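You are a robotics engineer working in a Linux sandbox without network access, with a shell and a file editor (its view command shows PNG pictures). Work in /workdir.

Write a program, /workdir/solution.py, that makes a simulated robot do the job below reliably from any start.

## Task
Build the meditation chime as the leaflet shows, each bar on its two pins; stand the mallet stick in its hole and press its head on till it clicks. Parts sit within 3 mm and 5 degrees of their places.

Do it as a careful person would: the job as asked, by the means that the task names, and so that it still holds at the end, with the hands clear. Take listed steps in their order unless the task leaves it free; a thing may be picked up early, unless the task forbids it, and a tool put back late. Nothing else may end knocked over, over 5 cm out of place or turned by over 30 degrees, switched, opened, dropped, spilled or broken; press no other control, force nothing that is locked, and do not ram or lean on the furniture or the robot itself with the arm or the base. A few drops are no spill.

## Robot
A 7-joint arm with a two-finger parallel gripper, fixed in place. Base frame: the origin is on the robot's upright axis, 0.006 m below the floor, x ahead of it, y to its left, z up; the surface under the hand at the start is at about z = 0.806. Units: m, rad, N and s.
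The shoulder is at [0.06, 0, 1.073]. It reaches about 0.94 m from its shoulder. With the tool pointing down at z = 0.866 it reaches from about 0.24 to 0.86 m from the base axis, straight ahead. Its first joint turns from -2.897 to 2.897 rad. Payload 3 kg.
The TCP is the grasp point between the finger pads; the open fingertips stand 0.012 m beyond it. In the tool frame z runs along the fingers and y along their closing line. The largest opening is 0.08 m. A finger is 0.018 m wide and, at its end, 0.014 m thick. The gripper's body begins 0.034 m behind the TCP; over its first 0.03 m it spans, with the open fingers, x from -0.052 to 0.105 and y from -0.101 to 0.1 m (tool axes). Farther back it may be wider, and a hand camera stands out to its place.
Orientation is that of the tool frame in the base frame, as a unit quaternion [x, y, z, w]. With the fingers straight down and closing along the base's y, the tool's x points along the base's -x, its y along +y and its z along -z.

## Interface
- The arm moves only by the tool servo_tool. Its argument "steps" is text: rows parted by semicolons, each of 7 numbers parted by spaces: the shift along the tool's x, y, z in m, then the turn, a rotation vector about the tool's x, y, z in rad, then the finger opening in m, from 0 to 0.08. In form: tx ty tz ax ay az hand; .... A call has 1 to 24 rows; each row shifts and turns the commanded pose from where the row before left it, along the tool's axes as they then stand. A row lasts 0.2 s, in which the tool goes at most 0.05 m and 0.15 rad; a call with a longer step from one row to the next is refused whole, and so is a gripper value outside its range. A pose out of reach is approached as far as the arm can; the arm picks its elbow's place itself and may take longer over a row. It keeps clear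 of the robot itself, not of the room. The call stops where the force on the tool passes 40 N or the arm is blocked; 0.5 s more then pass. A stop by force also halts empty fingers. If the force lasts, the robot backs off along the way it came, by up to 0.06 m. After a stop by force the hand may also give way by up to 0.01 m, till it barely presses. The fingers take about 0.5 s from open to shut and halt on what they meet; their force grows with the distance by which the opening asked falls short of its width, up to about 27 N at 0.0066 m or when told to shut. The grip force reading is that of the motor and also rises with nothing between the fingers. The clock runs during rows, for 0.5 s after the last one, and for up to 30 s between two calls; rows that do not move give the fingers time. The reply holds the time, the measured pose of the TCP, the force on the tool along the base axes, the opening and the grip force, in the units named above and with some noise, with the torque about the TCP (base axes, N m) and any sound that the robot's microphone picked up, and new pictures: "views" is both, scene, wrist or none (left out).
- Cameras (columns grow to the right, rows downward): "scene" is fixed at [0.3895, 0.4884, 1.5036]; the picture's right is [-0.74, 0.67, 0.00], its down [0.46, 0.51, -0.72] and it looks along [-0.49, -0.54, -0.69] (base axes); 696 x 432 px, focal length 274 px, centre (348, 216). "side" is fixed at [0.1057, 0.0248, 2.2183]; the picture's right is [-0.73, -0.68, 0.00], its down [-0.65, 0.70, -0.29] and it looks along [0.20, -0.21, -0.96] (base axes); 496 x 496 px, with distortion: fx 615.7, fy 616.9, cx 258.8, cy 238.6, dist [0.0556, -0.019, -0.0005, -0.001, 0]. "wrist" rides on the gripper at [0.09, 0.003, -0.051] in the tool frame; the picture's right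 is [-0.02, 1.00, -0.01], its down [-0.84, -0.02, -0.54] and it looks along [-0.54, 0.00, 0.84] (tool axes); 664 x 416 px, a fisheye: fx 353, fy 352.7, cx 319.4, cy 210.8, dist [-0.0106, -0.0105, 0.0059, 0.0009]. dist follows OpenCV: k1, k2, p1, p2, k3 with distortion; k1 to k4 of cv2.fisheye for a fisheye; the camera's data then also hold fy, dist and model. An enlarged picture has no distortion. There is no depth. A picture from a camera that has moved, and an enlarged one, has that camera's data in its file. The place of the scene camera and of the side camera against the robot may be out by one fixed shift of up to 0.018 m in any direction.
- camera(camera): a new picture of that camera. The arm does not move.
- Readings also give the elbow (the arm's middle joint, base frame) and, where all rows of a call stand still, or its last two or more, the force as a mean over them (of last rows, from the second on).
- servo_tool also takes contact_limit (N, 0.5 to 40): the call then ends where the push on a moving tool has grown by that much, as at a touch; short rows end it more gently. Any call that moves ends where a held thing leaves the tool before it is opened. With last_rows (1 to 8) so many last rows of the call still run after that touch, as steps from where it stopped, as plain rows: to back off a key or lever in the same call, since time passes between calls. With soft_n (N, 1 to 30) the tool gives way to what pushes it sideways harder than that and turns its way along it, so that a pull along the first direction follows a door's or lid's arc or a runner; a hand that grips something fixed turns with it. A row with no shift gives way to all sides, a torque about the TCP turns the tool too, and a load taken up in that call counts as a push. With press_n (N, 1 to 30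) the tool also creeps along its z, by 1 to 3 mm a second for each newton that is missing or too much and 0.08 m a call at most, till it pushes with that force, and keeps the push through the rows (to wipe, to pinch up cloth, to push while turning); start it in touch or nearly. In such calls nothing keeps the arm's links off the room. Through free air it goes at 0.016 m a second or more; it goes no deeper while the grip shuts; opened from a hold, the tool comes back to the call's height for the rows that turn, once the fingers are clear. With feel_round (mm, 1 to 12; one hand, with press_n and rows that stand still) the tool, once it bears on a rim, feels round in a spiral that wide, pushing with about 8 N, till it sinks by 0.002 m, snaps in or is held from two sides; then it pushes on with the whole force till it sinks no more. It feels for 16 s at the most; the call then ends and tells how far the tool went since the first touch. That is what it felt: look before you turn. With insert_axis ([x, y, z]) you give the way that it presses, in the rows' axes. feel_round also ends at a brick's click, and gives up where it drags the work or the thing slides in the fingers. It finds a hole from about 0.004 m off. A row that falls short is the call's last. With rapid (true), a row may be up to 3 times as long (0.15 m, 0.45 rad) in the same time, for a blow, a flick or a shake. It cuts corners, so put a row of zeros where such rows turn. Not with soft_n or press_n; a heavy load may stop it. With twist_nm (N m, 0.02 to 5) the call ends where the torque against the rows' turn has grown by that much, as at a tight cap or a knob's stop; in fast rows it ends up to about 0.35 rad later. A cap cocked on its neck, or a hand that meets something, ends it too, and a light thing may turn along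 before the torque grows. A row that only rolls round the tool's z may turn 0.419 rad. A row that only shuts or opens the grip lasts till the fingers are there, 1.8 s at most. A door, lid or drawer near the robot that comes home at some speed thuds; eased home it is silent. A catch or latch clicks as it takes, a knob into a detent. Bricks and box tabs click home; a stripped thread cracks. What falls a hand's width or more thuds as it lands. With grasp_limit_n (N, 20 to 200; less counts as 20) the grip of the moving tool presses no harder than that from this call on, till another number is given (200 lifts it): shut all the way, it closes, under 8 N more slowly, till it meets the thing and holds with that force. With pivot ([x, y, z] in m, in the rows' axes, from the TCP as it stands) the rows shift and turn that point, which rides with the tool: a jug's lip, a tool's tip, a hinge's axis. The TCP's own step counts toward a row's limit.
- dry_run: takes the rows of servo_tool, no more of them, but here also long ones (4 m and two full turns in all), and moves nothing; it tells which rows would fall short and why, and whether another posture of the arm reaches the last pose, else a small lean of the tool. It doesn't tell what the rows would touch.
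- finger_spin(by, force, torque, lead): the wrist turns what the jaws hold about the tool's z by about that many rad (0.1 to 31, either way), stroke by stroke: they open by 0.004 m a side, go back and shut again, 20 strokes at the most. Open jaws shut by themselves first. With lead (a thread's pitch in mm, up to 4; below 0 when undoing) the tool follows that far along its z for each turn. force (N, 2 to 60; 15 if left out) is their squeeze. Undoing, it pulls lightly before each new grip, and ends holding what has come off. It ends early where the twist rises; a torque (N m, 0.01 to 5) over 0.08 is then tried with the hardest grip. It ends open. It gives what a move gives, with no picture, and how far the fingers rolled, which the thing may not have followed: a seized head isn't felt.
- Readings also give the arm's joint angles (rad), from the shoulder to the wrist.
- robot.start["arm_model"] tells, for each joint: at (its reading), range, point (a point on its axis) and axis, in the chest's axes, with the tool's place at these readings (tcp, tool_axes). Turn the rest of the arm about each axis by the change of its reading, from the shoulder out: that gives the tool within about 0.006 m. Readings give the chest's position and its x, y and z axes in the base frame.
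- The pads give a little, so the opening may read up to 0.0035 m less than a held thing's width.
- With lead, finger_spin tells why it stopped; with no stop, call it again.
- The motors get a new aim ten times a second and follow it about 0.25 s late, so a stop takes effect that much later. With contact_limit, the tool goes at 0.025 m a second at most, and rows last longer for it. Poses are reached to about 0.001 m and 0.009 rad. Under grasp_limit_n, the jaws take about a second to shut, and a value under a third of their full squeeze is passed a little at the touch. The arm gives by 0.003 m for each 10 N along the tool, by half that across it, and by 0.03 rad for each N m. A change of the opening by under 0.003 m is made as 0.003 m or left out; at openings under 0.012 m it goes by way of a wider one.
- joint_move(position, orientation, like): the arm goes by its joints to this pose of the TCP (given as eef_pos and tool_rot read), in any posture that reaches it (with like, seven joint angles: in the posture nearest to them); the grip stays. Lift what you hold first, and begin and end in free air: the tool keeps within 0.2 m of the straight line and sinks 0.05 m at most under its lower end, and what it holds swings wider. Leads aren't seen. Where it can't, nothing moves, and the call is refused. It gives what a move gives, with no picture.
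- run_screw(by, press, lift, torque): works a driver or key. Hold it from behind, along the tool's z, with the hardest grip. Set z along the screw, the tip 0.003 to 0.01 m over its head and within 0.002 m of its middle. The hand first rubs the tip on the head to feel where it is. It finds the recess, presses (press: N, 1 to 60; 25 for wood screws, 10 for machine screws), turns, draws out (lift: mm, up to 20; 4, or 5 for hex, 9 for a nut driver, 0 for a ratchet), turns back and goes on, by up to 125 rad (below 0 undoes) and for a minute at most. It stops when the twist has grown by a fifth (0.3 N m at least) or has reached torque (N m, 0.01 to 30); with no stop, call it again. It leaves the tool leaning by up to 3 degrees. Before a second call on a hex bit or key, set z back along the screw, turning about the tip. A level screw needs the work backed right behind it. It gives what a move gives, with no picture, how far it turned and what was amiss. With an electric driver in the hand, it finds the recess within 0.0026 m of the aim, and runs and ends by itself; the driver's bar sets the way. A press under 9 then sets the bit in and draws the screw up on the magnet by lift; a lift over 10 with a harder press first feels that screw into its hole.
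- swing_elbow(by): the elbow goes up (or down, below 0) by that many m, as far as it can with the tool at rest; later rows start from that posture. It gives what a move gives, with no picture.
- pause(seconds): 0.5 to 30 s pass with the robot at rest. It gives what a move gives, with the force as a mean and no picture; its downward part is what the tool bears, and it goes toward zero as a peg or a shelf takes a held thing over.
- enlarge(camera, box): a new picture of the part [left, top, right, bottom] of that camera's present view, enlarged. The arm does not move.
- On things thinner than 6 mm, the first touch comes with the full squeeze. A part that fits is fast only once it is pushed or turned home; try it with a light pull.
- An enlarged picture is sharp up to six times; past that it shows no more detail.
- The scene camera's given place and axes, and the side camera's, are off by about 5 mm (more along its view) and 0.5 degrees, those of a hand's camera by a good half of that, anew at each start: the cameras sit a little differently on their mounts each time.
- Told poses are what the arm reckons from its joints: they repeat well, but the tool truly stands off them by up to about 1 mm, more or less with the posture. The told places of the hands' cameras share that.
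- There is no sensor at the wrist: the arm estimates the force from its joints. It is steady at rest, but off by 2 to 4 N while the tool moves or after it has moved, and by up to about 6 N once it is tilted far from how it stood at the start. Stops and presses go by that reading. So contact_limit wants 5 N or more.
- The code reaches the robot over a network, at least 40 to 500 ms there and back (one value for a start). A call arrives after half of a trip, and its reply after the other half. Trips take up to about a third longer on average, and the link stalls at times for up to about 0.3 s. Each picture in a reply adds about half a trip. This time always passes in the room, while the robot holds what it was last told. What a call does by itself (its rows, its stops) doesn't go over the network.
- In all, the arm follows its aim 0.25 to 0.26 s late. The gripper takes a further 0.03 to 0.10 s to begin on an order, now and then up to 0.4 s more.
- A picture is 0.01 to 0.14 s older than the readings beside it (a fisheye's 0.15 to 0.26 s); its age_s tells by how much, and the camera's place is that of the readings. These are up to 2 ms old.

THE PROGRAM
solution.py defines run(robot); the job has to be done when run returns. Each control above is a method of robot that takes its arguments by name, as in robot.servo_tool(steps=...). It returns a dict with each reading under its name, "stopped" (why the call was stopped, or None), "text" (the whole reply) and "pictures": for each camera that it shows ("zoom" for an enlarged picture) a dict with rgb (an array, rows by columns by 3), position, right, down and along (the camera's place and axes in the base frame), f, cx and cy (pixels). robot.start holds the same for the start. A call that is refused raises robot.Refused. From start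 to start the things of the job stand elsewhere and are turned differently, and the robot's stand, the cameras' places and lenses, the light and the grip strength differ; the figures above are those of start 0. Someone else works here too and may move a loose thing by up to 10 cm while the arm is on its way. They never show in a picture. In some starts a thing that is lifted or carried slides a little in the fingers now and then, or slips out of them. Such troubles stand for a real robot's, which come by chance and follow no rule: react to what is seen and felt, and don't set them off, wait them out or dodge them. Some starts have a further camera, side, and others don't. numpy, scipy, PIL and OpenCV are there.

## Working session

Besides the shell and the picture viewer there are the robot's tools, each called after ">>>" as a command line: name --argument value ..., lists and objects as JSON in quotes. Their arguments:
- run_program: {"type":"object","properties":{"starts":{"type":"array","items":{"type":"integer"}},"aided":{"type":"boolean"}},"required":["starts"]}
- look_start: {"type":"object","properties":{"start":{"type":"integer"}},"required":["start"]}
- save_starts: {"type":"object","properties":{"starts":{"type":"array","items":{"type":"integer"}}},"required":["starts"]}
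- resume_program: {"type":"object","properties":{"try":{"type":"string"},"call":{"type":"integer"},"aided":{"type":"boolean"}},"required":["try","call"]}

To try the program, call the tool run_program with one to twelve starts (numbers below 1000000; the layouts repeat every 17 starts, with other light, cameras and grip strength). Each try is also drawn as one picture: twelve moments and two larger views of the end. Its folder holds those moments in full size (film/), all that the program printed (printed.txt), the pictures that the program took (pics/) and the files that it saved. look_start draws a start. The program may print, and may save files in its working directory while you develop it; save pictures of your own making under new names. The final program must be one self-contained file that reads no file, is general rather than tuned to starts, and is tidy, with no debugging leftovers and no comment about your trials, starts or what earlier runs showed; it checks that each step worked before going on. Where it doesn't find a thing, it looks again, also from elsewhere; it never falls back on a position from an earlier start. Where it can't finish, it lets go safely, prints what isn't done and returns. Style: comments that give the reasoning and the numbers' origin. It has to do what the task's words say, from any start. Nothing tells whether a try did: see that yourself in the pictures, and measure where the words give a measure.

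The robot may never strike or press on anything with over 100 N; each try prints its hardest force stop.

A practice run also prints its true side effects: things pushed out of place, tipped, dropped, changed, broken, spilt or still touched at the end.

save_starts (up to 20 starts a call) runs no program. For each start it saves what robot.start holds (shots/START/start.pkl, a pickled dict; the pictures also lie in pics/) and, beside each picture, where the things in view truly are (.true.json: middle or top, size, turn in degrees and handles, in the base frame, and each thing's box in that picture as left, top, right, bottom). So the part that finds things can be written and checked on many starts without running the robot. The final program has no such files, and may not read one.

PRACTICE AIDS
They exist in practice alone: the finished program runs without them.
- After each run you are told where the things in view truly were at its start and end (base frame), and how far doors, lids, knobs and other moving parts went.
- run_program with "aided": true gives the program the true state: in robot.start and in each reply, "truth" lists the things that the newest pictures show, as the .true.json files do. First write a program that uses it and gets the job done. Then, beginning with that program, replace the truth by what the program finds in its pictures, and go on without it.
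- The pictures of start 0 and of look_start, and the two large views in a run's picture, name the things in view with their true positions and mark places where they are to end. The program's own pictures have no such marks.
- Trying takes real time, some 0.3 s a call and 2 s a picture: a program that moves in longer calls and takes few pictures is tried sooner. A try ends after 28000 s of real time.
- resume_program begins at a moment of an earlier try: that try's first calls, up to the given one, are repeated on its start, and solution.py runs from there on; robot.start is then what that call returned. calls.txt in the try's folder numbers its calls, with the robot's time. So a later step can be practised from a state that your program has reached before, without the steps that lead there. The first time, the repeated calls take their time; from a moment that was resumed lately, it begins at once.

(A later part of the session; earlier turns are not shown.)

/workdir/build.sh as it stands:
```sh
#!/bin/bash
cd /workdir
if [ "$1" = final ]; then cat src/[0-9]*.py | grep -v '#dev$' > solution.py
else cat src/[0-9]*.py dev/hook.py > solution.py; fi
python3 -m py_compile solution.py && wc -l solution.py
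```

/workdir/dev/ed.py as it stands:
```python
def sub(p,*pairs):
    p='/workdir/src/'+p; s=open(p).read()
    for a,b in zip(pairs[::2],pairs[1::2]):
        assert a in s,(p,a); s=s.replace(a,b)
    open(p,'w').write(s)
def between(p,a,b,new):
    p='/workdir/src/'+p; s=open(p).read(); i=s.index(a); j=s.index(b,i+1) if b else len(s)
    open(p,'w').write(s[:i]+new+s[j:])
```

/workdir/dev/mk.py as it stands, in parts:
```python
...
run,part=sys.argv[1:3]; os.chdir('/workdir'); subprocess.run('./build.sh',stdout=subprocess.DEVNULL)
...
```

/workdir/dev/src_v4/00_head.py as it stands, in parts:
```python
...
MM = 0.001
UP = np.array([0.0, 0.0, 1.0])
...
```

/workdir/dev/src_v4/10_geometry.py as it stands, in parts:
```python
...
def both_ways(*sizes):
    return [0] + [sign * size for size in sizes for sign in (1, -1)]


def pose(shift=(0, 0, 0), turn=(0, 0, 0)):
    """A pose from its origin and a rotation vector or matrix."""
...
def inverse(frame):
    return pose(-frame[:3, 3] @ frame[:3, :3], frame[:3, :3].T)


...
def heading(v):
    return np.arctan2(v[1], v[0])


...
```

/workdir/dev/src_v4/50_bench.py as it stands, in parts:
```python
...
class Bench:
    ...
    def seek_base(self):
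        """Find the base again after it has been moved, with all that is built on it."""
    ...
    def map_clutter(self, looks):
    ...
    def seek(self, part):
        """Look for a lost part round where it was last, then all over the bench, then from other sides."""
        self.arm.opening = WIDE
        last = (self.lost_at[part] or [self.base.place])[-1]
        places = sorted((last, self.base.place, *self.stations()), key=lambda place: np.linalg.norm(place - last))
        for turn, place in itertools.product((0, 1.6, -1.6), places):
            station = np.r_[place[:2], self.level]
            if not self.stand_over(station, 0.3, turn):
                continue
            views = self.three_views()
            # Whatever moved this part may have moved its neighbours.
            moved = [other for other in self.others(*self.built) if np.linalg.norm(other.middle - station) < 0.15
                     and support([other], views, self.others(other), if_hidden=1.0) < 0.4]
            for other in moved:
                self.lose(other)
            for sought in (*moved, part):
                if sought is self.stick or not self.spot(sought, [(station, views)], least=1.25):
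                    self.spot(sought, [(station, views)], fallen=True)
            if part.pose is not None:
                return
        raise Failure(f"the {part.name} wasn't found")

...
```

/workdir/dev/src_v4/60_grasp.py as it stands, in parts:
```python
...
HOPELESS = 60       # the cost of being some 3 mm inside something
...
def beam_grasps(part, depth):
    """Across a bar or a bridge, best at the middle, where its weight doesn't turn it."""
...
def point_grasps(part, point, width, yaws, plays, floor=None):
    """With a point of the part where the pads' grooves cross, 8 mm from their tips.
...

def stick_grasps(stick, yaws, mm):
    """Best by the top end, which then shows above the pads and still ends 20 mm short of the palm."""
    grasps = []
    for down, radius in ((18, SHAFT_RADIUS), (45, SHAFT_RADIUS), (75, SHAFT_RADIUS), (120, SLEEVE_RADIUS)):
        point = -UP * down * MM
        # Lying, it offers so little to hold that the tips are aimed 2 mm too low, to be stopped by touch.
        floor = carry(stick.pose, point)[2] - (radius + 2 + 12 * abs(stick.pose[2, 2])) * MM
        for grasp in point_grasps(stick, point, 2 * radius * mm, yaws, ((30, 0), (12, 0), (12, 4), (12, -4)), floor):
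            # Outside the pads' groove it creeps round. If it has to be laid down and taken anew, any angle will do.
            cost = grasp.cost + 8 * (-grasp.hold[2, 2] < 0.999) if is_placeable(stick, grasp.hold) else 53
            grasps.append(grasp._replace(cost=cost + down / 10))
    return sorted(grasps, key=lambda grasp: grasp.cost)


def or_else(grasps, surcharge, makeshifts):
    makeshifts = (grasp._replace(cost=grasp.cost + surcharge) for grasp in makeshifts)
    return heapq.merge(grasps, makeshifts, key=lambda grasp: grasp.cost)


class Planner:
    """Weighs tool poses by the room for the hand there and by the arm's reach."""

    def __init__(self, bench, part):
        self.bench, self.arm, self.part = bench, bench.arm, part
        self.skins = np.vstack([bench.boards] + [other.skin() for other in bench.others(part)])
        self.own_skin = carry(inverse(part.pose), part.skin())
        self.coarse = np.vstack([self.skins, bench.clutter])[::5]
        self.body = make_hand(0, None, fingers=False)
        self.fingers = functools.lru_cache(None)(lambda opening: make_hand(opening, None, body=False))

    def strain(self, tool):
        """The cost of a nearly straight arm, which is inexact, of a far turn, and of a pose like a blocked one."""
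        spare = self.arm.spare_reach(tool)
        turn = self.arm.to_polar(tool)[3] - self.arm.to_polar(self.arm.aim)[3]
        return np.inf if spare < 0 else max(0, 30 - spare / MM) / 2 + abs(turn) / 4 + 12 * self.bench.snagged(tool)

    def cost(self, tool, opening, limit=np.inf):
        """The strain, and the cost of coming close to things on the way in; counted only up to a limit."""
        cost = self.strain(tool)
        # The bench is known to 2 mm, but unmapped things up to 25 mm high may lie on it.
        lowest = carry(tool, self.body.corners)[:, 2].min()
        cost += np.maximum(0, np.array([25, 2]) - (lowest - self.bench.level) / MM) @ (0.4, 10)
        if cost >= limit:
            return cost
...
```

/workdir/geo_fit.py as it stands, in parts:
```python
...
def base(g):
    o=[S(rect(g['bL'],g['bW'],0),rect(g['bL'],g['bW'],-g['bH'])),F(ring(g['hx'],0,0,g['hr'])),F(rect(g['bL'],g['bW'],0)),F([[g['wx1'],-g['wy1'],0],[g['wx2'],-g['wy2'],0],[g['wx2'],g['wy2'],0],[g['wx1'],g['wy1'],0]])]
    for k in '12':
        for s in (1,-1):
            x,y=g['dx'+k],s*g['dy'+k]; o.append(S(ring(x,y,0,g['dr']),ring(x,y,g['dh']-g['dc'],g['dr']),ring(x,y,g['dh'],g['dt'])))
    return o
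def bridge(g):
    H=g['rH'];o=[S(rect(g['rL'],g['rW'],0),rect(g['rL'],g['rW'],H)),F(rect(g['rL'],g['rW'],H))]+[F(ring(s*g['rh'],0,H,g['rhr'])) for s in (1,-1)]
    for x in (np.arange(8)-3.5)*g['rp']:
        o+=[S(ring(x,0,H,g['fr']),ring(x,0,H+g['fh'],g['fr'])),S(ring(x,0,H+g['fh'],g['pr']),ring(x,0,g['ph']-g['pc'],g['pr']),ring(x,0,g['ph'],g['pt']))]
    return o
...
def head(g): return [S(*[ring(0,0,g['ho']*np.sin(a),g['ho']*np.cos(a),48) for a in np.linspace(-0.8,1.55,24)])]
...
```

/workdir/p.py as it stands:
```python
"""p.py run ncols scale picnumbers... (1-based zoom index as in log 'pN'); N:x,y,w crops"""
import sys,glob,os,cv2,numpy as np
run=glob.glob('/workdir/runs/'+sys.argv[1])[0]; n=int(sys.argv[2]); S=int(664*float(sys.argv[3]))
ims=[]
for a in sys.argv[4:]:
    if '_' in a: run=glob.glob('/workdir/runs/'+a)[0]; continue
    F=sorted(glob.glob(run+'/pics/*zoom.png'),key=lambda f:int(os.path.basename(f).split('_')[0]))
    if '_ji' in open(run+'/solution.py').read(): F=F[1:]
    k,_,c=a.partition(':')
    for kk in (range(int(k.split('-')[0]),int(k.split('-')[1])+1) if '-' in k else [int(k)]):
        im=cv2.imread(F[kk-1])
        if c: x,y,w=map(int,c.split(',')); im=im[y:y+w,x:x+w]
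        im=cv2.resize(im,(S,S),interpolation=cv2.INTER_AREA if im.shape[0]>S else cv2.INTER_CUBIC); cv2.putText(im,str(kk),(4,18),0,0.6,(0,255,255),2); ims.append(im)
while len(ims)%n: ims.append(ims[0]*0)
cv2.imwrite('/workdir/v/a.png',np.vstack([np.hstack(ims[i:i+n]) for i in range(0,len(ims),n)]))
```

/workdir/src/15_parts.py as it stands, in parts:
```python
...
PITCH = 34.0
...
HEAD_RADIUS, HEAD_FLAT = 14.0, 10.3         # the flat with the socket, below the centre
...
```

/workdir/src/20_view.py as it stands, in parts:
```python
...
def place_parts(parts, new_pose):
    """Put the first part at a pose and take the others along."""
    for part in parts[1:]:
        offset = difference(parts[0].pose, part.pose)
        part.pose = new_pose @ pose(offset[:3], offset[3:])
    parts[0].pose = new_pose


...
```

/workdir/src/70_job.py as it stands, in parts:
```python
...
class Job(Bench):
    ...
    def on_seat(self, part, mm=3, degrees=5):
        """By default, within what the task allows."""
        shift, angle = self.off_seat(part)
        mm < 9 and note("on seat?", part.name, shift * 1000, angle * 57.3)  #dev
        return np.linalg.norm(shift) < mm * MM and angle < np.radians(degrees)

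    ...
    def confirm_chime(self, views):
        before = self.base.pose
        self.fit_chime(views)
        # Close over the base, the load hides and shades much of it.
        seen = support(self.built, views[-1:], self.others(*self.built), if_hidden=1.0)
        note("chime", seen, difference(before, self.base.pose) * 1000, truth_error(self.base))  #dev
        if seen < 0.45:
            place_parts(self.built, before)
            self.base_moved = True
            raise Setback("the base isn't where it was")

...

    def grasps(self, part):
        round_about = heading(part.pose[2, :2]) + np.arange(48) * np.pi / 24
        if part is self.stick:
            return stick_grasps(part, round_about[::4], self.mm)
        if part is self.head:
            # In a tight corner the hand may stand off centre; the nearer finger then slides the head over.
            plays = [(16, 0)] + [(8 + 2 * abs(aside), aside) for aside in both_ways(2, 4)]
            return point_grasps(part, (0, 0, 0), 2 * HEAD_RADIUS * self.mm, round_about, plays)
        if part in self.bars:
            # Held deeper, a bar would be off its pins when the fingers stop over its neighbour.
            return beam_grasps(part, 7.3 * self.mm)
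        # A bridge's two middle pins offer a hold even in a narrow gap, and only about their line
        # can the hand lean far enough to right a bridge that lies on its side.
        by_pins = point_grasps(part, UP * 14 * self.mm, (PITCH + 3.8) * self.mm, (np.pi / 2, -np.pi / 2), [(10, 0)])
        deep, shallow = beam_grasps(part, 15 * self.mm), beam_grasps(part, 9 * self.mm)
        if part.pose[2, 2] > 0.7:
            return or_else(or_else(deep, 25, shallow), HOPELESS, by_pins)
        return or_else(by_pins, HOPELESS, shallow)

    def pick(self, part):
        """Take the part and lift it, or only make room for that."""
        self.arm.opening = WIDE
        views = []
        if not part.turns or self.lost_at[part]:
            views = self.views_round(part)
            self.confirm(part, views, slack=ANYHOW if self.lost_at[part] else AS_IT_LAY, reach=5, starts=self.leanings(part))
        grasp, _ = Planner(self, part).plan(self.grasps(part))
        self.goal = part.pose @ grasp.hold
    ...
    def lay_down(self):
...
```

View /workdir/v/a.png

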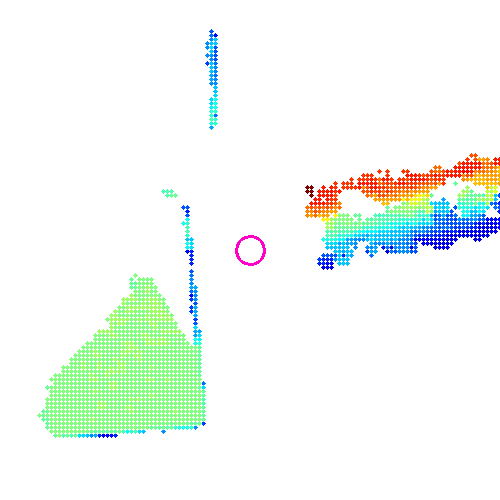

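```bash
cd /workdir && python3 - <<'E'
import sys; sys.path.insert(0,'dev')
from ed import *
sub('60_grasp.py','''def or_else(grasps, surcharge, makeshifts):
    makeshifts = (grasp._replace(cost=grasp.cost + surcharge) for grasp in makeshifts)
    return heapq.merge(grasps, makeshifts, key=lambda grasp: grasp.cost)
''','''def or_else(grasps, surcharge, makeshifts):
    makeshifts = (grasp._replace(cost=grasp.cost + surcharge) for grasp in makeshifts)
    return heapq.merge(grasps, makeshifts, key=lambda grasp: grasp.cost)


def bridge_grasps(bridge, mm):
    """The two middle pins offer a hold in a narrow gap, and only about their line can the hand right a bridge."""
    by_pins = point_grasps(bridge, UP * 14 * mm, (PITCH + 3.8) * mm, (np.pi / 2, -np.pi / 2), [(10, 0)])
    deep, shallow = beam_grasps(bridge, 15 * mm), beam_grasps(bridge, 9 * mm)
    if bridge.pose[2, 2] > 0.7:
        return or_else(or_else(deep, 25, shallow), HOPELESS, by_pins)
    return or_else(by_pins, HOPELESS, shallow)


def head_grasps(head, mm):
    """Across the socket's axis. In a tight corner the hand stands off centre, and the nearer finger slides it over."""
    def across(ball, plays):
        return point_grasps(ball, (0, 0, 0), 2 * HEAD_RADIUS * mm, round_about(ball, 48), plays, head.bottom)

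    close = [(16, 0)] + [(8 + 2 * abs(aside), aside) for aside in both_ways(2, 4)]
    grasps = or_else(across(head, close), 30, across(head, [(28, 10), (28, -10), (48, 20), (48, -20)]))
    if head.pose[2, 2] > 0.99:
        return grasps
    # A tipped head that can't be righted where it lies is first moved as it is.
    upright = copy.copy(head)
    upright.pose = pose(head.place)
    turn = inverse(head.pose) @ upright.pose
    return or_else(grasps, HOPELESS, (grasp._replace(hold=turn @ grasp.hold) for grasp in across(upright, close)))
''',
'''def stick_grasps(stick, yaws, mm):
    """Best by the top end, which then shows above the pads and still ends 20 mm short of the palm."""
    grasps = []
''','''def round_about(part, count):
    """Yaws in a round part's frame, beginning with the one that is level however the part is tipped."""
    return heading(part.pose[2, :2]) + np.linspace(0, 2 * np.pi, count, endpoint=False)


def stick_grasps(stick, mm):
    """Best by the top end, which then shows above the pads and still ends 20 mm short of the palm."""
    grasps, plays = [], ((30, 0), (12, 0), (12, 4), (12, -4))
''','''2 * radius * mm, yaws, ((30, 0), (12, 0), (12, 4), (12, -4)), floor)''','''2 * radius * mm, round_about(stick, 12), plays, floor)''')
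between('70_job.py','    def grasps(self, part):','    def pick(self, part):','''    def grasps(self, part):
        if part in self.bars:
            # Held deeper, a bar would be off its pins when the fingers stop over its neighbour.
            return beam_grasps(part, 7.3 * self.mm)
        return {"bridge": bridge_grasps, "stick": stick_grasps, "head": head_grasps}[part.name](part, self.mm)

''')
sub('50_bench.py','''            if part.pose is not None:
                return
        raise Failure''','''            if part.pose is not None:
                return self.map_clutter([(station, views)])
        raise Failure''')
E
cat dev/x_drop.py dev/x_loop.py; echo; cat dev/mk.py
```

```text
_travel=Bench.travel; _move=Arm.move
def _tr(self,target):
    h=self.held
    if h and DROPS.get(h.name.split()[-1],0)>_N[h] and not getattr(self,'_laying',0):
        _N[h]+=1; self.arm._drop=_R.uniform(*SPAN)
    _travel(self,target)
def _mv(self,*targets,**o):
    f=getattr(self,'_drop',None)
    if f is None: return _move(self,*targets,**o)
    self._drop=None; path=[self.aim]
    for t in targets[:2]: path+=self.between(path[-1],t,.045,.14)
    path=path[1:]; k=min(int(f*len(path)),17); a,b=path[:k+1],(path[k+1:k+3] or [path[k]])
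    r=self.rows(a); self.aim=a[-1]; self.opening=min(WIDE,self.gap+.012); r+=';'+self.rows(b+[b[-1]]); self.aim=b[-1]
    self.read(self.robot.servo_tool(steps=r))
    if self.reply['stopped']: self.aim=self.tool
    self.grip(0); note('DROP',f); return False
Bench.travel=_tr; Arm.move=_mv; _N=collections.Counter()
def _build(self):
    global _R
    _R=np.random.default_rng(SEED+int(abs(self.arm.tool[:3,3].sum())*1e4))
    self.survey()
    self.bridges.sort(key=lambda bridge: np.linalg.norm(bridge.place - self.base.place))
    for part in PARTS(self):
        try: self.install(part)
        except Setback as e:
            note('FAILED',e)
            if part not in self.bars: raise
            if self.held: self.lay_down()
    print('missing',[p.name for p in PARTS(self) if p not in self.built])
Job.build=_build
MOST_STEPS=10; SEED=0; SPAN=(.1,.9)
DROPS={'bar':1}; PARTS=lambda s:(*s.bridges,*s.bars)

# drop the part ROUNDS times, re-taking it from its seat each time
def _build(self):
    global _R
    _R=np.random.default_rng(SEED)
    self.survey(); part=PART(self); DROPS.clear()
    for k in range(ROUNDS):
        DROPS[part.name.split()[-1]]=_N[part]+EACH
        if part in self.built:
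            self.built.remove(part)
            try: self.pick(part)
            except Setback as e: note('SETBACK',e)
        self.lost_at.clear(); self.snags.clear()
        self.install(part)
_ld=Job.lay_down
def _ld2(self):
    self._laying=1
    try: _ld(self)
    finally: self._laying=0
Job.build=_build; Job.lay_down=_ld2; MOST_STEPS=14; EACH=1

"""mk.py RUN PART [x_file...] : build solution.py that resumes RUN where PART (stick|head|red|bridge) begins; prints the call"""
import sys,os,pickle,base64,zlib,re,subprocess
import numpy as np
run,part=sys.argv[1:3]; os.chdir('/workdir'); subprocess.run('./build.sh',stdout=subprocess.DEVNULL)
d=pickle.load(open(f'v/q_{run}.pkl','rb')); st,_=pickle.load(open(f'runs/{run}/calls.pkl','rb')); st['pictures']['wrist']['rgb']=np.zeros((416,664,3),np.uint8)
blob=base64.b64encode(zlib.compress(pickle.dumps((d,st)))).decode()
n={'bridge':0,'red':2,'stick':10,'head':11}[part]
s=f'''
import base64,zlib
_D,_ST=pickle.loads(zlib.decompress(base64.b64decode("{blob}")))
_init=Job.__init__
def _ji(self,robot):
    now=robot.start; robot.start=_ST; _init(self,robot)
    self.arm.read(robot.servo_tool(steps="0 0 0 0 0 0 0.08")); self.arm.aim=self.arm.tool
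def _sv(j):
    d=_D; j.resize(d['mm']/MM); j.level=d['level']; j.clutter=d['clutter']; j.boards=d['boards']; j.camera.mount_error=d['mount_error']
    for p,q in zip(j.parts,d['poses']): p.pose=q
    j.bridges.sort(key=lambda b: np.linalg.norm(b.place-j.base.place))
    for p in [*j.bridges,*j.bars,j.stick][:{n}]:
        j.homes[p]=levelled(p.pose,p.bottom); p.pose=j.seat(p); j.built.append(p)
Job.__init__=_ji; Job.survey=_sv
'''
open('solution.py','a').write(s+''.join(open('dev/'+f).read() if f.endswith('.py') else f+'\n' for f in sys.argv[3:]))
print('call',re.search(r'c(\d+) \S+ \S+ ===== '+part,open(f'runs/{run}/log.txt').read())[1])
```

```bash
cd /workdir && python3 dev/mk.py 030_start102 head x_drop.py x_loop.py 'PART=lambda s:s.head; ROUNDS=1; EACH=3; SEED=3; SPAN=(.1,.8); MOST_STEPS=24'
```

```text
call 359
```

>>> resume_program --try "030_start102" --call 359

```text
start 102: the program ran to its end; ended at 1290 s after 290 calls; force stops 0; side effects: none; picture: runs/031_start102/film.png
truly, at the start (base frame, m): chime base middle [0.324, -0.213, 0.829], turned -134.0 degrees; pin bridge middle [0.457, -0.353, 0.829], turned 43.0 degrees; pin bridge middle [0.477, -0.394, 0.829], turned 46.0 degrees; chime bar middle [0.121, -0.442, 0.828], turned 53.0 degrees; chime bar middle [0.618, 0.123, 0.828], turned -133.0 degrees; chime bar middle [0.562, 0.009, 0.828], turned 41.0 degrees; chime bar middle [0.186, -0.41, 0.828], turned 75.0 degrees; chime bar middle [0.039, -0.541, 0.828], turned -141.0 degrees; chime bar middle [0.097, -0.492, 0.828], turned -136.0 degrees; chime bar middle [0.588, 0.029, 0.828], turned -141.0 degrees; chime bar middle [0.513, -0.062, 0.828], turned 54.0 degrees; mallet stick middle [0.355, -0.484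, 0.885], turned -35.0 degrees; mallet head middle [0.636, -0.144, 0.817], turned -89.0 degrees; add key middle [0.247, -0.614, 0.864], slid to -0.0 (shut 0.0, open 0.002); start key middle [0.221, -0.645, 0.864], slid to -0.0 (shut 0.0, open 0.002); hold timer middle [0.217, -0.641, 0.834], turned -131.0 degrees
truly, at the end (base frame, m): chime base middle [0.324, -0.213, 0.829], turned -134.0 degrees; pin bridge middle [0.308, -0.18, 0.857], turned 49.0 degrees; pin bridge middle [0.357, -0.228, 0.857], turned 43.0 degrees; chime bar middle [0.413, -0.122, 0.864], turned 46.0 degrees; chime bar middle [0.39, -0.146, 0.864], turned -134.0 degrees; chime bar middle [0.367, -0.169, 0.864], turned 46.0 degrees; chime bar middle [0.344, -0.193, 0.864], turned 46.0 degrees; chime bar middle [0.321, -0.215, 0.864], turned -133.0 degrees; chime bar middle [0.299, -0.239, 0.864], turned -134.0 degrees; chime bar middle [0.276, -0.263, 0.864], turned -134.0 degrees; chime bar middle [0.253, -0.286, 0.864], turned 46.0 degrees; mallet stick middle [0.227, -0.314, 0.888], turned -55.0 degrees; mallet head middle [0.227, -0.314, 0.961], turned 90.0 degrees; bridge board middle [0.49, -0.356, 0.819], turned -135.0 degrees; bar board middle [0.111, -0.474, 0.815], turned -130.0 degrees
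truly, parts that move: add key slides from 0 (shut) to 2 (open) mm: -0 at the start, -0 to -0 on the way, -0 at the end; start key slides from 0 (shut) to 2 (open) mm: -0 at the start, -0 to -0 on the way, -0 at the end; middle bench drawer slides from 0 (shut) to 360 (open) mm: 0 at the start, 0 to 0 on the way, 0 at the end; clear key slides from 0 (shut) to 2 (open) mm: -0 at the start, -0 to -0 on the way, -0 at the end
The chime is built, and the mallet stands in its hole with its head on.
```

```bash
cd /workdir && ./S 031_start102 | cut -c1-900
```

```text
#031_start102
p0 head: g1 >p5:{'heard': 'thud'} [-2.3, 0.3, -0.1] 0.04 !p5:head slipped hea+ g1 >p13:{'heard': 'thud'} [-0.8, -1.3, 0.2] 0.04 !p13:head slipped hea+ g1 >p21:{'heard': 'thud'} [-1.4, 0.0, 1.1] 0.04 !p21:head slipped hea? hea? hea+ sock91/171 g65 layp32 sock87/167 g61 layp37 sock92/164 g61 layp42 sock93/165 g61 layp47 sock79/134 g54 layp52 sock10/69 g18 layp57 g1 L P12 P20 P30 =1.1
```

```bash
cd /workdir && ./P 031_start102 28 58 | grep -v "travel at\|off aim\|refit" | cut -c1-130; python3 p.py 031_start102 6 0.27 32 33 37 38 42 43 47 48 52 53 57 58 >/dev/null
```

```text
p30 plan 4.18 4.00 [0.2 0.4 4.0] [-2.6 -5.1 -57.0] -148.03 42.95
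p31 socket 91.52 171.08
p31 plan 64.77 64.00 [0.2 0.3 -4.0] [-2.8 -3.8 57.1] 28.67 42.95
p32 at grasp [1.4 -0.1 0.8 1.3 -2.2 0.8] [-1.4 0.9 0.7] 42.70
p32 gripped 25.20 26.95 31.10 [-1.4 0.9 0.7]
p32 lay down -12.40 [1.6 2.3 -9.6]
p35 plan 61.03 61.00 [0.6 0.9 -3.8] [-8.9 -12.8 55.1] -111.37 42.95
p36 socket 87.51 167.84
p36 plan 61.00 61.00 [-0.8 -0.4 -3.9] [11.0 5.1 56.0] -111.37 42.95
p37 at grasp [-0.3 -0.0 -0.9 -2.4 3.2 2.0] [-0.8 0.2 1.9] 43.00
p37 gripped 25.20 26.95 30.80 [-1.0 0.4 2.0]
p37 lay down -20.23 [-4.4 -2.1 -8.7]
p40 plan 60.25 55.00 [-4.4 -1.4 -2.3] [53.4 16.1 13.0] -148.76 42.95
p41 socket 92.55 164.09
p41 plan 61.01 61.00 [-0.8 0.8 -3.8] [10.9 -11.3 55.1] -147.65 42.95
p42 at grasp [0.0 0.0 0.5 3.3 3.0 -2.2] [-1.7 -0.1 2.2] 43.00
p42 gripped 25.20 26.95 30.80 [-1.6 0.2 1.8]
p42 lay down -12.52 [-3.2 3.3 -8.9]
p45 plan 60.78 58.00 [-2.7 2.7 -1.3] [38.1 -38.6 18.5] -0.86 42.95
p46 socket 93.20 165.61
p46 plan 61.01 61.00 [-0.8 0.5 -3.9] [12.0 -7.7 55.5] -5.61 42.95
p47 at grasp [-0.3 -1.0 0.6 -1.7 4.1 -0.8] [-1.2 0.2 -0.7] 43.00
p47 gripped 25.20 26.95 31.20 [-1.1 0.2 -0.6]
p47 lay down -28.39 [-5.1 3.3 -7.9]
p47 move ended row 18: touch [0.1 -1.9 -2.9 -0.3 6.2 1.8] [-0.8 0.9 1.1]
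p50 plan 55.39 55.00 [-3.3 2.1 -0.9] [47.0 -30.1 13.0] -41.64 42.95
p51 socket 79.53 134.72
p51 plan 54.14 52.00 [-5.3 1.8 -2.2] [53.3 -19.8 7.4] -16.04 42.95
p52 at grasp [-0.7 -0.5 -0.4 1.3 0.1 -1.0] [0.3 0.3 1.5] 43.00
p52 gripped 25.50 26.95 30.70 [0.3 0.3 1.5]
p52 lay down -45.88 [-8.7 3.2 3.6]
p55 plan 17.28 16.00 [-1.8 0.7 3.5] [25.8 -9.6 -50.3] -20.34 42.95
p56 socket 10.94 69.55
p56 plan 17.76 16.00 [-4.8 2.0 4.7] [24.4 -12.6 -50.3] -23.36 42.95
p57 at grasp [-0.3 0.2 0.6 -0.1 2.4 1.7] [-1.7 1.0 3.4] 42.70
p57 gripped 25.50 26.95 31.30 [-1.7 0.9 3.2]
p57 lay down -39.49 [-0.9 0.5 10.0]
p57 move ended row 18: touch [-0.9 -0.3 -1.9 0.8 -0.6 -10.3] [-0.8 0.0 1.1]
```

View /workdir/v/a.png

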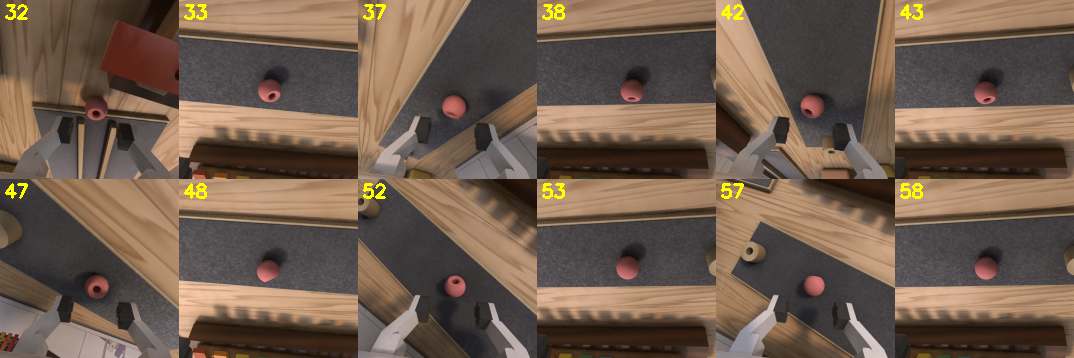

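```bash
cd /workdir && python3 - <<'E'
import sys; sys.path.insert(0,'dev')
from ed import *
sub('60_grasp.py','''    turn = inverse(head.pose) @ upright.pose
    return or_else(grasps, HOPELESS, (grasp._replace(hold=turn @ grasp.hold) for grasp in across(upright, close)))
''','''    turn = inverse(head.pose) @ upright.pose
    as_it_is = (grasp._replace(hold=turn @ grasp.hold) for grasp in across(upright, close))
    return or_else(grasps, HOPELESS + 30 * np.arccos(turn[2, 2]), as_it_is)
''')
E
python3 dev/mk.py 030_start108 head x_drop.py x_loop.py 'PART=lambda s:s.head; ROUNDS=1; EACH=3; SEED=5; SPAN=(.3,.95); MOST_STEPS=24'
```

```text
call 387
```

>>> resume_program --try "030_start108" --call 387

```text
start 108: the program ran to its end; ended at 1241 s after 263 calls; force stops 0; side effects: none; picture: runs/032_start108/film.png
truly, at the start (base frame, m): chime base middle [0.417, 0.451, 0.828], turned -54.0 degrees; pin bridge middle [0.544, 0.6, 0.828], turned 120.0 degrees; pin bridge middle [0.585, 0.627, 0.828], turned -55.0 degrees; chime bar middle [0.16, 0.661, 0.825], turned 120.0 degrees; chime bar middle [0.073, 0.753, 0.825], turned -44.0 degrees; chime bar middle [0.635, 0.25, 0.825], turned -19.0 degrees; chime bar middle [0.728, 0.167, 0.825], turned 145.0 degrees; chime bar middle [0.142, 0.69, 0.825], turned 119.0 degrees; chime bar middle [0.687, 0.199, 0.825], turned -54.0 degrees; chime bar middle [0.22, 0.605, 0.825], turned -40.0 degrees; chime bar middle [0.58, 0.275, 0.825], turned 139.0 degrees; mallet stick middle [0.661, 0.497, 0.885], turned -124.0 degrees; mallet head middle [0.425, 0.611, 0.816], turned 128.0 degrees
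truly, at the end (base frame, m): chime base middle [0.417, 0.451, 0.828], turned -54.0 degrees; pin bridge middle [0.382, 0.441, 0.856], turned 129.0 degrees; pin bridge middle [0.438, 0.482, 0.856], turned 122.0 degrees; chime bar middle [0.343, 0.556, 0.863], turned 126.0 degrees; chime bar middle [0.362, 0.529, 0.863], turned -54.0 degrees; chime bar middle [0.381, 0.501, 0.863], turned -54.0 degrees; chime bar middle [0.4, 0.475, 0.863], turned 126.0 degrees; chime bar middle [0.42, 0.448, 0.863], turned 126.0 degrees; chime bar middle [0.439, 0.422, 0.863], turned -54.0 degrees; chime bar middle [0.458, 0.394, 0.863], turned -54.0 degrees; chime bar middle [0.477, 0.367, 0.863], turned 126.0 degrees; mallet stick middle [0.499, 0.337, 0.888], turned -106.0 degrees; mallet head middle [0.499, 0.337, 0.962], turned 20.0 degrees; bridge board middle [0.539, 0.622, 0.818], turned -45.0 degrees; bar board middle [0.661, 0.209, 0.813], turned -47.0 degrees
truly, parts that move: middle bench drawer slides from 0 (shut) to 360 (open) mm: 53.5 at the start, 53.5 to 53.5 on the way, 53.5 at the end; add key slides from 0 (shut) to 2 (open) mm: -0 at the start, -0 to -0 on the way, -0 at the end; start key slides from 0 (shut) to 2 (open) mm: -0 at the start, -0 to -0 on the way, -0 at the end; clear key slides from 0 (shut) to 2 (open) mm: -0 at the start, -0 to -0 on the way, -0 at the end
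The chime is built, and the mallet stands in its hole with its head on.
```

```bash
cd /workdir && ./S 032_start108 | cut -c1-900
```

```text
#032_start108
p0 head: g7 >p5:{'heard': 'thud'} [1.0, 2.6, -0.2] 0.04 !p5:head slipped hea? hea+ sock29/84 g39 layp13 g4 >p18:{'heard': 'thud'} [0.7, 2.5, -0.8] 0.04 !p18:head slipped hea? hea+ sock80/164 g87 layp26 sock82/122 g70 layp31 sock28/92 g53 layp36 sock62/94 g58 layp41 sock20/49 g28 layp46 g7 >p51:{'heard': 'thud, thud'} [0.3, 2.1, 0.2] 0. !p51:head slipped hea+ g7 L P12 P20 =0.6
```

```bash
cd /workdir && cat > dev/x_shift.py <<'E'

# shift the believed pose of the base / of a part, as if it had been moved
_in=Job.install; _DONE=set()
def _in2(self,part):
    k=part.name.split()[0]
    if k not in _DONE:
        _DONE.add(k)
        if k in BASE: x,y,a=BASE[k]; place_parts(self.built,self.base.pose@pose((x*MM,y*MM,0),(0,0,np.radians(a))))
        if k in LOOSE: x,y,a=LOOSE[k]; part.pose=part.pose@pose((x*MM,y*MM,0),(0,0,np.radians(a)))
    _in(self,part)
Job.install=_in2
BASE={'red':(20,-25,6),'yellow':(34,0,0),'teal':(6,-7,2),'white':(-60,50,20),'stick':(-34,0,0),'head':(10,45,-5)}
LOOSE={'orange':(60,20,20),'blue':(10,12,5),'stick':(50,40,0)}
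E
python3 dev/mk.py 030_start109 red x_shift.py
```

```text
call 101
```

>>> resume_program --try "030_start109" --call 101

```text
start 109: the program ran to its end; ended at 3921 s after 1975 calls; force stops 1, the hardest at 40 N; side effects: none; picture: runs/033_start109/film.png
truly, at the start (base frame, m): chime base middle [0.491, 0.02, 0.831], turned -93.0 degrees; pin bridge middle [0.631, 0.069, 0.831], turned 78.0 degrees; pin bridge middle [0.67, 0.063, 0.831], turned -99.0 degrees; chime bar middle [0.416, 0.468, 0.828], turned 93.0 degrees; chime bar middle [0.405, -0.261, 0.828], turned 86.0 degrees; chime bar middle [0.429, 0.325, 0.828], turned 75.0 degrees; chime bar middle [0.405, -0.221, 0.828], turned -95.0 degrees; chime bar middle [0.406, 0.282, 0.828], turned 83.0 degrees; chime bar middle [0.432, -0.369, 0.828], turned -72.0 degrees; chime bar middle [0.441, 0.4, 0.828], turned 111.0 degrees; chime bar middle [0.404, -0.308, 0.828], turned -83.0 degrees; mallet stick middle [0.644, -0.113, 0.888], turned 77.0 degrees; mallet head middle [0.603, 0.245, 0.827], turned 142.0 degrees; add key middle [0.605, -0.311, 0.866], slid to -0.0 (shut 0.0, open 0.002); start key middle [0.602, -0.351, 0.866], slid to -0.0 (shut 0.0, open 0.002); bar board middle [0.418, -0.298, 0.815], turned -86.0 degrees
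truly, at the end (base frame, m): chime base middle [0.491, 0.021, 0.831], turned -93.0 degrees; pin bridge middle [0.456, 0.035, 0.86], turned 90.0 degrees; pin bridge middle [0.526, 0.031, 0.86], turned -96.0 degrees; chime bar middle [0.497, 0.149, 0.867], turned -93.0 degrees; chime bar middle [0.495, 0.116, 0.867], turned 87.0 degrees; chime bar middle [0.643, 0.027, 0.819], turned 168.0 degrees; chime bar middle [0.405, -0.221, 0.828], turned -95.0 degrees; chime bar middle [0.406, 0.282, 0.828], turned 83.0 degrees; chime bar middle [0.432, -0.369, 0.828], turned -72.0 degrees; chime bar middle [0.441, 0.4, 0.828], turned 111.0 degrees; chime bar middle [0.404, -0.308, 0.828], turned -83.0 degrees; mallet stick middle [0.636, -0.113, 0.888], turned 76.0 degrees; mallet head middle [0.602, 0.246, 0.827], turned 141.0 degrees; chime leaflet middle [0.825, 0.089, 0.94], turned -92.0 degrees; bridge board middle [0.639, 0.063, 0.821], turned -91.0 degrees
truly, parts that move: add key slides from 0 (shut) to 2 (open) mm: -0 at the start, -0 to -0 on the way, -0 at the end; start key slides from 0 (shut) to 2 (open) mm: -0 at the start, -0 to -0 on the way, -0 at the end; middle bench drawer slides from 0 (shut) to 360 (open) mm: 0 at the start, 0 to 0 on the way, 0 at the end; clear key slides from 0 (shut) to 2 (open) mm: -0 at the start, -0 to -0 on the way, -0 at the end; mat spray trigger turns from 0 (shut) to 20 (open) degrees: -0 at the start, -0 to -0 on the way, -0 at the end; left bench drawer slides from 0 (shut) to 360 (open) mm: 0 at the start, 0 to 0 on the way, 0 at the end
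Stopped: the yellow bar couldn't be fitted. Not in place: yellow bar, green bar, teal bar, blue bar, purple bar, white bar, stick, head.
```

```bash
cd /workdir && ./S $(ls runs | tail -1) | cut -c1-500
```

```text
#033_start109
p0 bridge: =1.0
p1 bridge: =1.2
p2 red: g2 layp4 g19 layp6 slidep7 g11 !p10:base isn't L =1.0
p15 orange: !p16:orange bar isn't ora+ g5 L =1.0
p27 yellow: g2 L L L L L L L L layp46 g27 L L L L L L L L layp65 g28 L L L L L L L L layp84 g28 L L L L L L L L layp103 g28 L L L L L L L L layp122 g30 L L L L L L L L layp141 g29 L L L L L L L L layp160 g29 L L L L L L L L layp179 g29 L L L L L L L L layp198 g30 L L L L L L L L layp217 g28 L L L L L L L L layp236 g28 L L L L L L L L layp255 g30 L L L L L L L L layp274 >p276:force on tool passed its limit at 40 N (re g29 L L L L L L L L layp293 g29 L L L L L L L L layp312 g29 L L L L L L L L lay
```

```bash
cd /workdir && ./P 033_start109 2 14 | grep -v "travel at\|off aim\|settled" | cut -c1-120; ./P 033_start109 29 33 | grep  "chime\|is on" | cut -c1-120;  cat runs/030_*/log.txt runs/023_*/log.txt | grep " chime " | awk '{print int($5*20)/20}' | sort -n | uniq -c | tr -s ' \n' ' '
```

```text
p2 refit bridge 0.97 [-1.0 -0.1 0.6 -1.8 -2.1 1.0] 
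p2 on seat? bridge [-1.0 -0.1 0.6] 0.17
p2 ===== red bar
p2 plan 4.26 1.71 [0.0 -0.0 5.0] [-0.0 0.0 -57.3] 85.12 33.61
p3 refit red bar 1.00 [0.4 -0.3 2.6 7.1 -7.9 2.5] 
p3 plan 1.72 1.71 [0.0 -0.0 4.8] [-0.0 0.0 -57.3] 85.31 33.61
p4 refit red bar 1.00 [-0.2 0.1 -0.1 3.5 4.6 0.1] 
p4 at grasp [0.1 0.1 0.1 2.3 3.7 3.3] [-0.2 0.5 0.7] 33.30
p4 gripped 18.80 19.61 42.70 [0.1 0.7 1.2]
p4 place cost 122.92
p4 lay down 20.93 [-0.0 0.0 10.0]
p4 felt down 1
p4 plan 18.20 4.45 [0.0 -0.5 6.5] [-0.0 3.5 -57.2] 30.77 34.04
p5 refit red bar 0.99 [0.3 -0.3 -0.0 -2.2 -5.9 -1.7] 
p5 plan 18.65 4.45 [0.0 -0.5 6.1] [-0.0 3.5 -57.2] 30.70 34.04
p6 refit red bar 0.99 [-0.3 0.2 -0.4 -2.6 6.8 0.5] 
p6 at grasp [-0.3 -0.3 -0.4 4.7 -0.2 0.5] [-0.5 -0.1 0.8] 33.70
p6 gripped 18.50 19.61 42.80 [-0.3 -0.1 0.8]
p6 place cost 125.37
p6 lay down 18.61 [0.0 0.0 10.0]
p6 felt down 1
p6 plan 17.45 4.45 [-0.0 -0.5 6.7] [-0.0 3.5 -57.2] 30.75 34.04
p7 refit red bar 0.98 [0.3 -0.5 -0.1 0.1 -15.7 -4.4] 
p7 plan 17.41 1.71 [0.0 -0.0 4.8] [-0.0 0.0 -57.3] 30.53 33.61 DRAG [0.0 -25.0 -0.0]
p7 move ended row 24: touch [-0.2 0.7 -3.9 -2.0 0.2 -6.7] [-0.1 1.2 1.2]
p7 touch True [0.3 0.7 -1.2] [-24.5 5.1 0.0]
p7 plan 5.15 1.71 [0.0 -0.0 4.8] [-0.0 0.0 -57.3] 29.88 33.61
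p8 refit red bar 1.00 [0.7 7.4 -0.3 -1.4 3.0 -43.4] 
p8 plan 10.81 6.41 [18.8 -0.0 4.8] [-0.0 0.0 -57.3] 29.50 33.61
p9 refit red bar 1.00 [-0.7 0.1 -0.4 -6.3 7.9 0.2] 
p9 move ended row 10: touch [1.5 -0.3 -2.4 -13.5 1.8 -6.6] [0.3 -0.4 1.8]
p9 at grasp [0.5 -0.6 -2.4 -13.5 1.8 -6.6] [0.3 -0.4 1.8] 33.30
p9 gripped 18.50 19.61 42.90 [0.4 0.3 1.3]
p9 place cost 0.39
p10 refit red bar 1.00 [0.9 -3.0 -1.1 24.6 11.1 -4.3] 
p10 in hand [-19.2 -0.1 7.5] [4.8 14.3 -999.9]
p10 chime 0.26 [0.3 0.5 0.3 0.0 -0.1 19.4] 
p10 SETBACK the base isn't where it was
p11 place cost 0.09
p12 refit red bar 0.99 [-0.5 0.4 0.4 4.0 0.9 -1.2] 
p12 in hand [-19.7 -0.4 7.1] [5.7 18.4 -999.8]
p12 chime 0.99 [-0.0 -0.1 0.6 0.2 -1.3 -0.4] 
p13 refit red bar 1.00 [0.3 -0.2 -0.2 4.2 -0.4 -0.3] 
p13 in hand [-19.4 -0.2 7.3] [5.2 22.6 -999.7]
p13 chime 0.85 [-0.1 -0.2 0.1 0.1 -0.1 -0.6] 
p13 lowered [0.8 0.5 0.8] [-2.6 -1.2 6.3]
p14 refit red bar 1.00 [0.8 -0.0 0.3 4.2 -1.1 2.8] 
p14 in hand [-18.7 -0.2 7.1] [4.0 26.8 -999.6]
p14 chime 0.68 [-0.0 -0.1 -0.1 0.4 0.0 0.0] 
p14 is on? [0.2 0.5 1.2] 0.00 0.22
p30 chime 0.56 [-0.6 -0.8 -1.2 1.6 -0.9 -16.0] 
p31 chime 0.51 [-0.3 -0.4 0.2 3.1 0.5 4.6] 
p32 chime 0.53 [-0.1 -0.4 0.1 -1.8 1.8 4.2] 
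p32 is on? [0.8 -0.3 14.6] 9.56 0.53
p33 chime 0.52 [0.2 0.3 -0.3 0.3 1.0 1.2] 
 7 0.8 70 0.85 225 0.9 345 0.95 13 1 
```

```bash
cd /workdir && awk '/^def place_parts/{f=1} /^def paint_likeness/{f=0} f' src/20_view.py; grep -n "^def \|^class " src/20_view.py | tr '\n' ' ' | cut -c1-900
```

```text
def place_parts(parts, new_pose):
    """Put the first part at a pose and take the others along."""
    for part in parts[1:]:
        offset = difference(parts[0].pose, part.pose)
        part.pose = new_pose @ pose(offset[:3], offset[3:])
    parts[0].pose = new_pose


def support(parts, views, others=(), if_hidden=0.0):
    """How much of the outline lies on edges, from 0 to 1; holes and pins count like bodies."""
    shares = []
    for view in views:
        points, tangents, shapes = visible_outline(parts, view, others)
        if len(points) >= 10:
            frame, reach = parts[0].pose, (0.4 if view is views[-1] else 0.8) * MM
            weight = nearest_edges(view, carry(frame, points), tangents @ frame[:3, :3].T, reach, parts[0].tint)[2]
            shares += [(np.mean(weight[shapes == s] > 0.25), min(np.sum(shapes == s), 40))
                       for s in np.unique(shapes)]
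    return float(np.average([s[0] for s in shares], weights=[s[1] for s in shares])) if shares else if_hidden


def draw_to_edges(parts, views, slack, others, reaches):
    """Move the parts, as one body, onto the edges found within ever smaller reaches (mm)."""
    start = parts[0].pose
    # The seventh unknown is how much thinner or fatter blur and shading make a thing look.
    stiffness = 1 / (np.r_[slack, 0.2] * MM) ** 2
    for reach in np.array(reaches) * MM:
        outlines = [(view, *visible_outline(parts, view, others)[:2]) for view in views]
        frame = parts[0].pose
        for _ in range(4):
            matrix, vector = np.diag(stiffness), stiffness * np.r_[difference(frame, start), 0]
            for view, points, tangents in outlines:
                if len(points) < 10:
                    continue
                across, offset, weight, pixel = nearest_edges(
                    view, carry(frame, points), tangents @ frame[:3, :3].T, reach, parts[0].tint)
                # A round thing's outline is too short to tell its distance.
                sight = unit(points * parts[0].core - carry(inverse(frame), view.eye))
                across = np.cross(np.cross(sight, across @ frame[:3, :3]), sight)
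                slopes = np.column_stack([across, np.cross(points, across), np.ones(len(points))])
                # Neighbouring points err together: a view counts as 60 free measurements.
                weight = weight * min(1, 60 / len(points)) / ((reach / 3) ** 2 + (pixel / 3) ** 2)
                grip, pull = slopes.T @ (slopes * weight[:, None]), slopes.T @ (weight * offset)
                # The arm's reckoning shifts by some 0.4 mm between postures. The hand is where
                # the last view was taken, so the others may give by that much.
                give = grip[:, :3] @ np.linalg.inv(grip[:3, :3] + np.eye(3) / (0.4 * MM) ** 2) * (view is not views[-1])
                matrix += grip - give @ grip[:3]
                vector += pull - give @ pull[:3]
            change = np.linalg.solve(matrix, vector)
            frame = frame @ pose(change[:3], change[3:6])
        place_parts(parts, frame)


def fit(parts, views, slack, others=(), reach=3, starts=(), possible=lambda part: True):
    """Fit the parts to the views, from their pose and then from the other starts; gives the support.

    `slack` is how far the first part may be expected to shift (mm) and turn (mrad) along its
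    own axes, `reach` how far its outline may be off (mm). A wide reach can catch an edge of
    the background, so a narrow one is tried first.
    """
    wide = [step for step in (8, 5, 3, 1.5, 0.7, 0.35) if step <= reach]
    best, best_pose = 0.0, parts[0].pose
    trials = [(best_pose, wide[-2:], 0.97)] + [(start, wide, 0.9) for start in (best_pose, *starts)]
    for start, reaches, enough in trials:
        place_parts(parts, start)
        draw_to_edges(parts, views, slack, others, reaches)
        seen = support(parts, views, others)
        if seen > best + 0.025 and possible(parts[0]):
            best, best_pose = seen, parts[0].pose
        if best > enough:
            break
    place_parts(parts, best_pose)
    return best


9:def told_pose(picture): 14:def lookup(image, pixels): 18:def square_grid(frame, half, cell): 23:class View: 66:def nearest_edges(view, points, tangents, reach, tint): 96:def visible_outline(parts, view, others): 108:def place_parts(parts, new_pose): 116:def support(parts, views, others=(), if_hidden=0.0): 129:def draw_to_edges(parts, views, slack, others, reaches): 161:def fit(parts, views, slack, others=(), reach=3, starts=(), possible=lambda part: True): 183:def paint_likeness(rgb, paint): 192:def edge_field(rgb, tint=np.eye(3)): 199:def peaks(score, places, count): 207:def search(part, view, middle, half, lying=np.eye(4), cell=2 * MM, count=3): 257:def stick_likeness(views, joints, ways, shaft, mm): 287:def search_stick(views, middle, half, mm, upright): 323:def socket_way(head, views, others, mm): 355:def stereo_points(first, second, middle, half): 377:def board_points(view, middle
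```

```bash
cd /workdir && python3 - <<'E'
import sys; sys.path.insert(0,'dev')
from ed import *
sub('70_job.py','''        # Close over the base, the load hides and shades much of it.
''','','''        if seen < 0.45:
''','''        # One pin's pitch off, 0.55 of the outline still fits. In the later, closer views the load shades much of it.
        if seen < (0.7 if len(views) == 1 else 0.5):
''','''                    self.lay_down()
                if not self.on_seat(part, mm=20''','''                    self.lay_down()
                    self.seek_base()
                if not self.on_seat(part, mm=20''')
E
sed -i 's/    k=part.name.split()\[0\]/    k=part.name.split()[0]\n    if part in self.built: return/' dev/x_shift.py; echo "MOST_STEPS=8" >> dev/x_shift.py; python3 dev/mk.py 030_start109 red x_shift.py
```

```text
call 101
```

>>> resume_program --try "030_start109" --call 101

```text
start 109: the program ran to its end; ended at 822 s after 280 calls; force stops 0; side effects: none; picture: runs/034_start109/film.png
truly, at the start (base frame, m): chime base middle [0.491, 0.02, 0.831], turned -93.0 degrees; pin bridge middle [0.631, 0.069, 0.831], turned 78.0 degrees; pin bridge middle [0.67, 0.063, 0.831], turned -99.0 degrees; chime bar middle [0.416, 0.468, 0.828], turned 93.0 degrees; chime bar middle [0.405, -0.261, 0.828], turned 86.0 degrees; chime bar middle [0.429, 0.325, 0.828], turned 75.0 degrees; chime bar middle [0.405, -0.221, 0.828], turned -95.0 degrees; chime bar middle [0.406, 0.282, 0.828], turned 83.0 degrees; chime bar middle [0.432, -0.369, 0.828], turned -72.0 degrees; chime bar middle [0.441, 0.4, 0.828], turned 111.0 degrees; chime bar middle [0.404, -0.308, 0.828], turned -83.0 degrees; mallet stick middle [0.644, -0.113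, 0.888], turned 77.0 degrees; mallet head middle [0.603, 0.245, 0.827], turned 142.0 degrees; add key middle [0.605, -0.311, 0.866], slid to -0.0 (shut 0.0, open 0.002); start key middle [0.602, -0.351, 0.866], slid to -0.0 (shut 0.0, open 0.002); bar board middle [0.418, -0.298, 0.815], turned -86.0 degrees
truly, at the end (base frame, m): chime base middle [0.49, 0.021, 0.831], turned -93.0 degrees; pin bridge middle [0.457, 0.035, 0.86], turned 90.0 degrees; pin bridge middle [0.526, 0.032, 0.86], turned -96.0 degrees; chime bar middle [0.497, 0.15, 0.867], turned -93.0 degrees; chime bar middle [0.495, 0.117, 0.867], turned 87.0 degrees; chime bar middle [0.493, 0.084, 0.867], turned 88.0 degrees; chime bar middle [0.492, 0.051, 0.867], turned -93.0 degrees; chime bar middle [0.491, 0.017, 0.867], turned 87.0 degrees; chime bar middle [0.489, -0.016, 0.867], turned -93.0 degrees; chime bar middle [0.487, -0.049, 0.867], turned 87.0 degrees; chime bar middle [0.65, 0.065, 0.819], turned -12.0 degrees; mallet stick middle [0.644, -0.113, 0.888], turned 77.0 degrees; mallet head middle [0.603, 0.245, 0.827], turned 142.0 degrees; chime leaflet middle [0.825, 0.089, 0.94], turned -92.0 degrees; bridge board middle [0.644, 0.063, 0.821], turned -90.0 degrees
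truly, parts that move: add key slides from 0 (shut) to 2 (open) mm: -0 at the start, -0 to -0 on the way, -0 at the end; start key slides from 0 (shut) to 2 (open) mm: -0 at the start, -0 to -0 on the way, -0 at the end; middle bench drawer slides from 0 (shut) to 360 (open) mm: 0 at the start, 0 to 0 on the way, 0 at the end; clear key slides from 0 (shut) to 2 (open) mm: -0 at the start, -0 to -0 on the way, -0 at the end
Stopped: the white bar couldn't be fitted. Not in place: white bar, stick, head.
```

```bash
cd /workdir && ./S $(ls runs | tail -1) | cut -c1-400
```

```text
#034_start109
p0 red: g2 !p3:base isn't L =0.1
p8 orange: !p9:orange bar isn't ora+ g5 L =0.8
p20 yellow: g2 !p23:base isn't L =0.6
p28 green: g2 L =0.5
p34 teal: g2 !p37:base isn't L =0.5
p42 blue: !p43:blue bar isn't blu+ g2 L =0.4
p54 purple: g4 L =0.5
p60 white: g2 !p63:base isn't !p66:base wasn't found !p69:base wasn't found !p72:base wasn't found !p75:base wasn't found !p78:base wasn't found !p81:base wasn't found layp81
```

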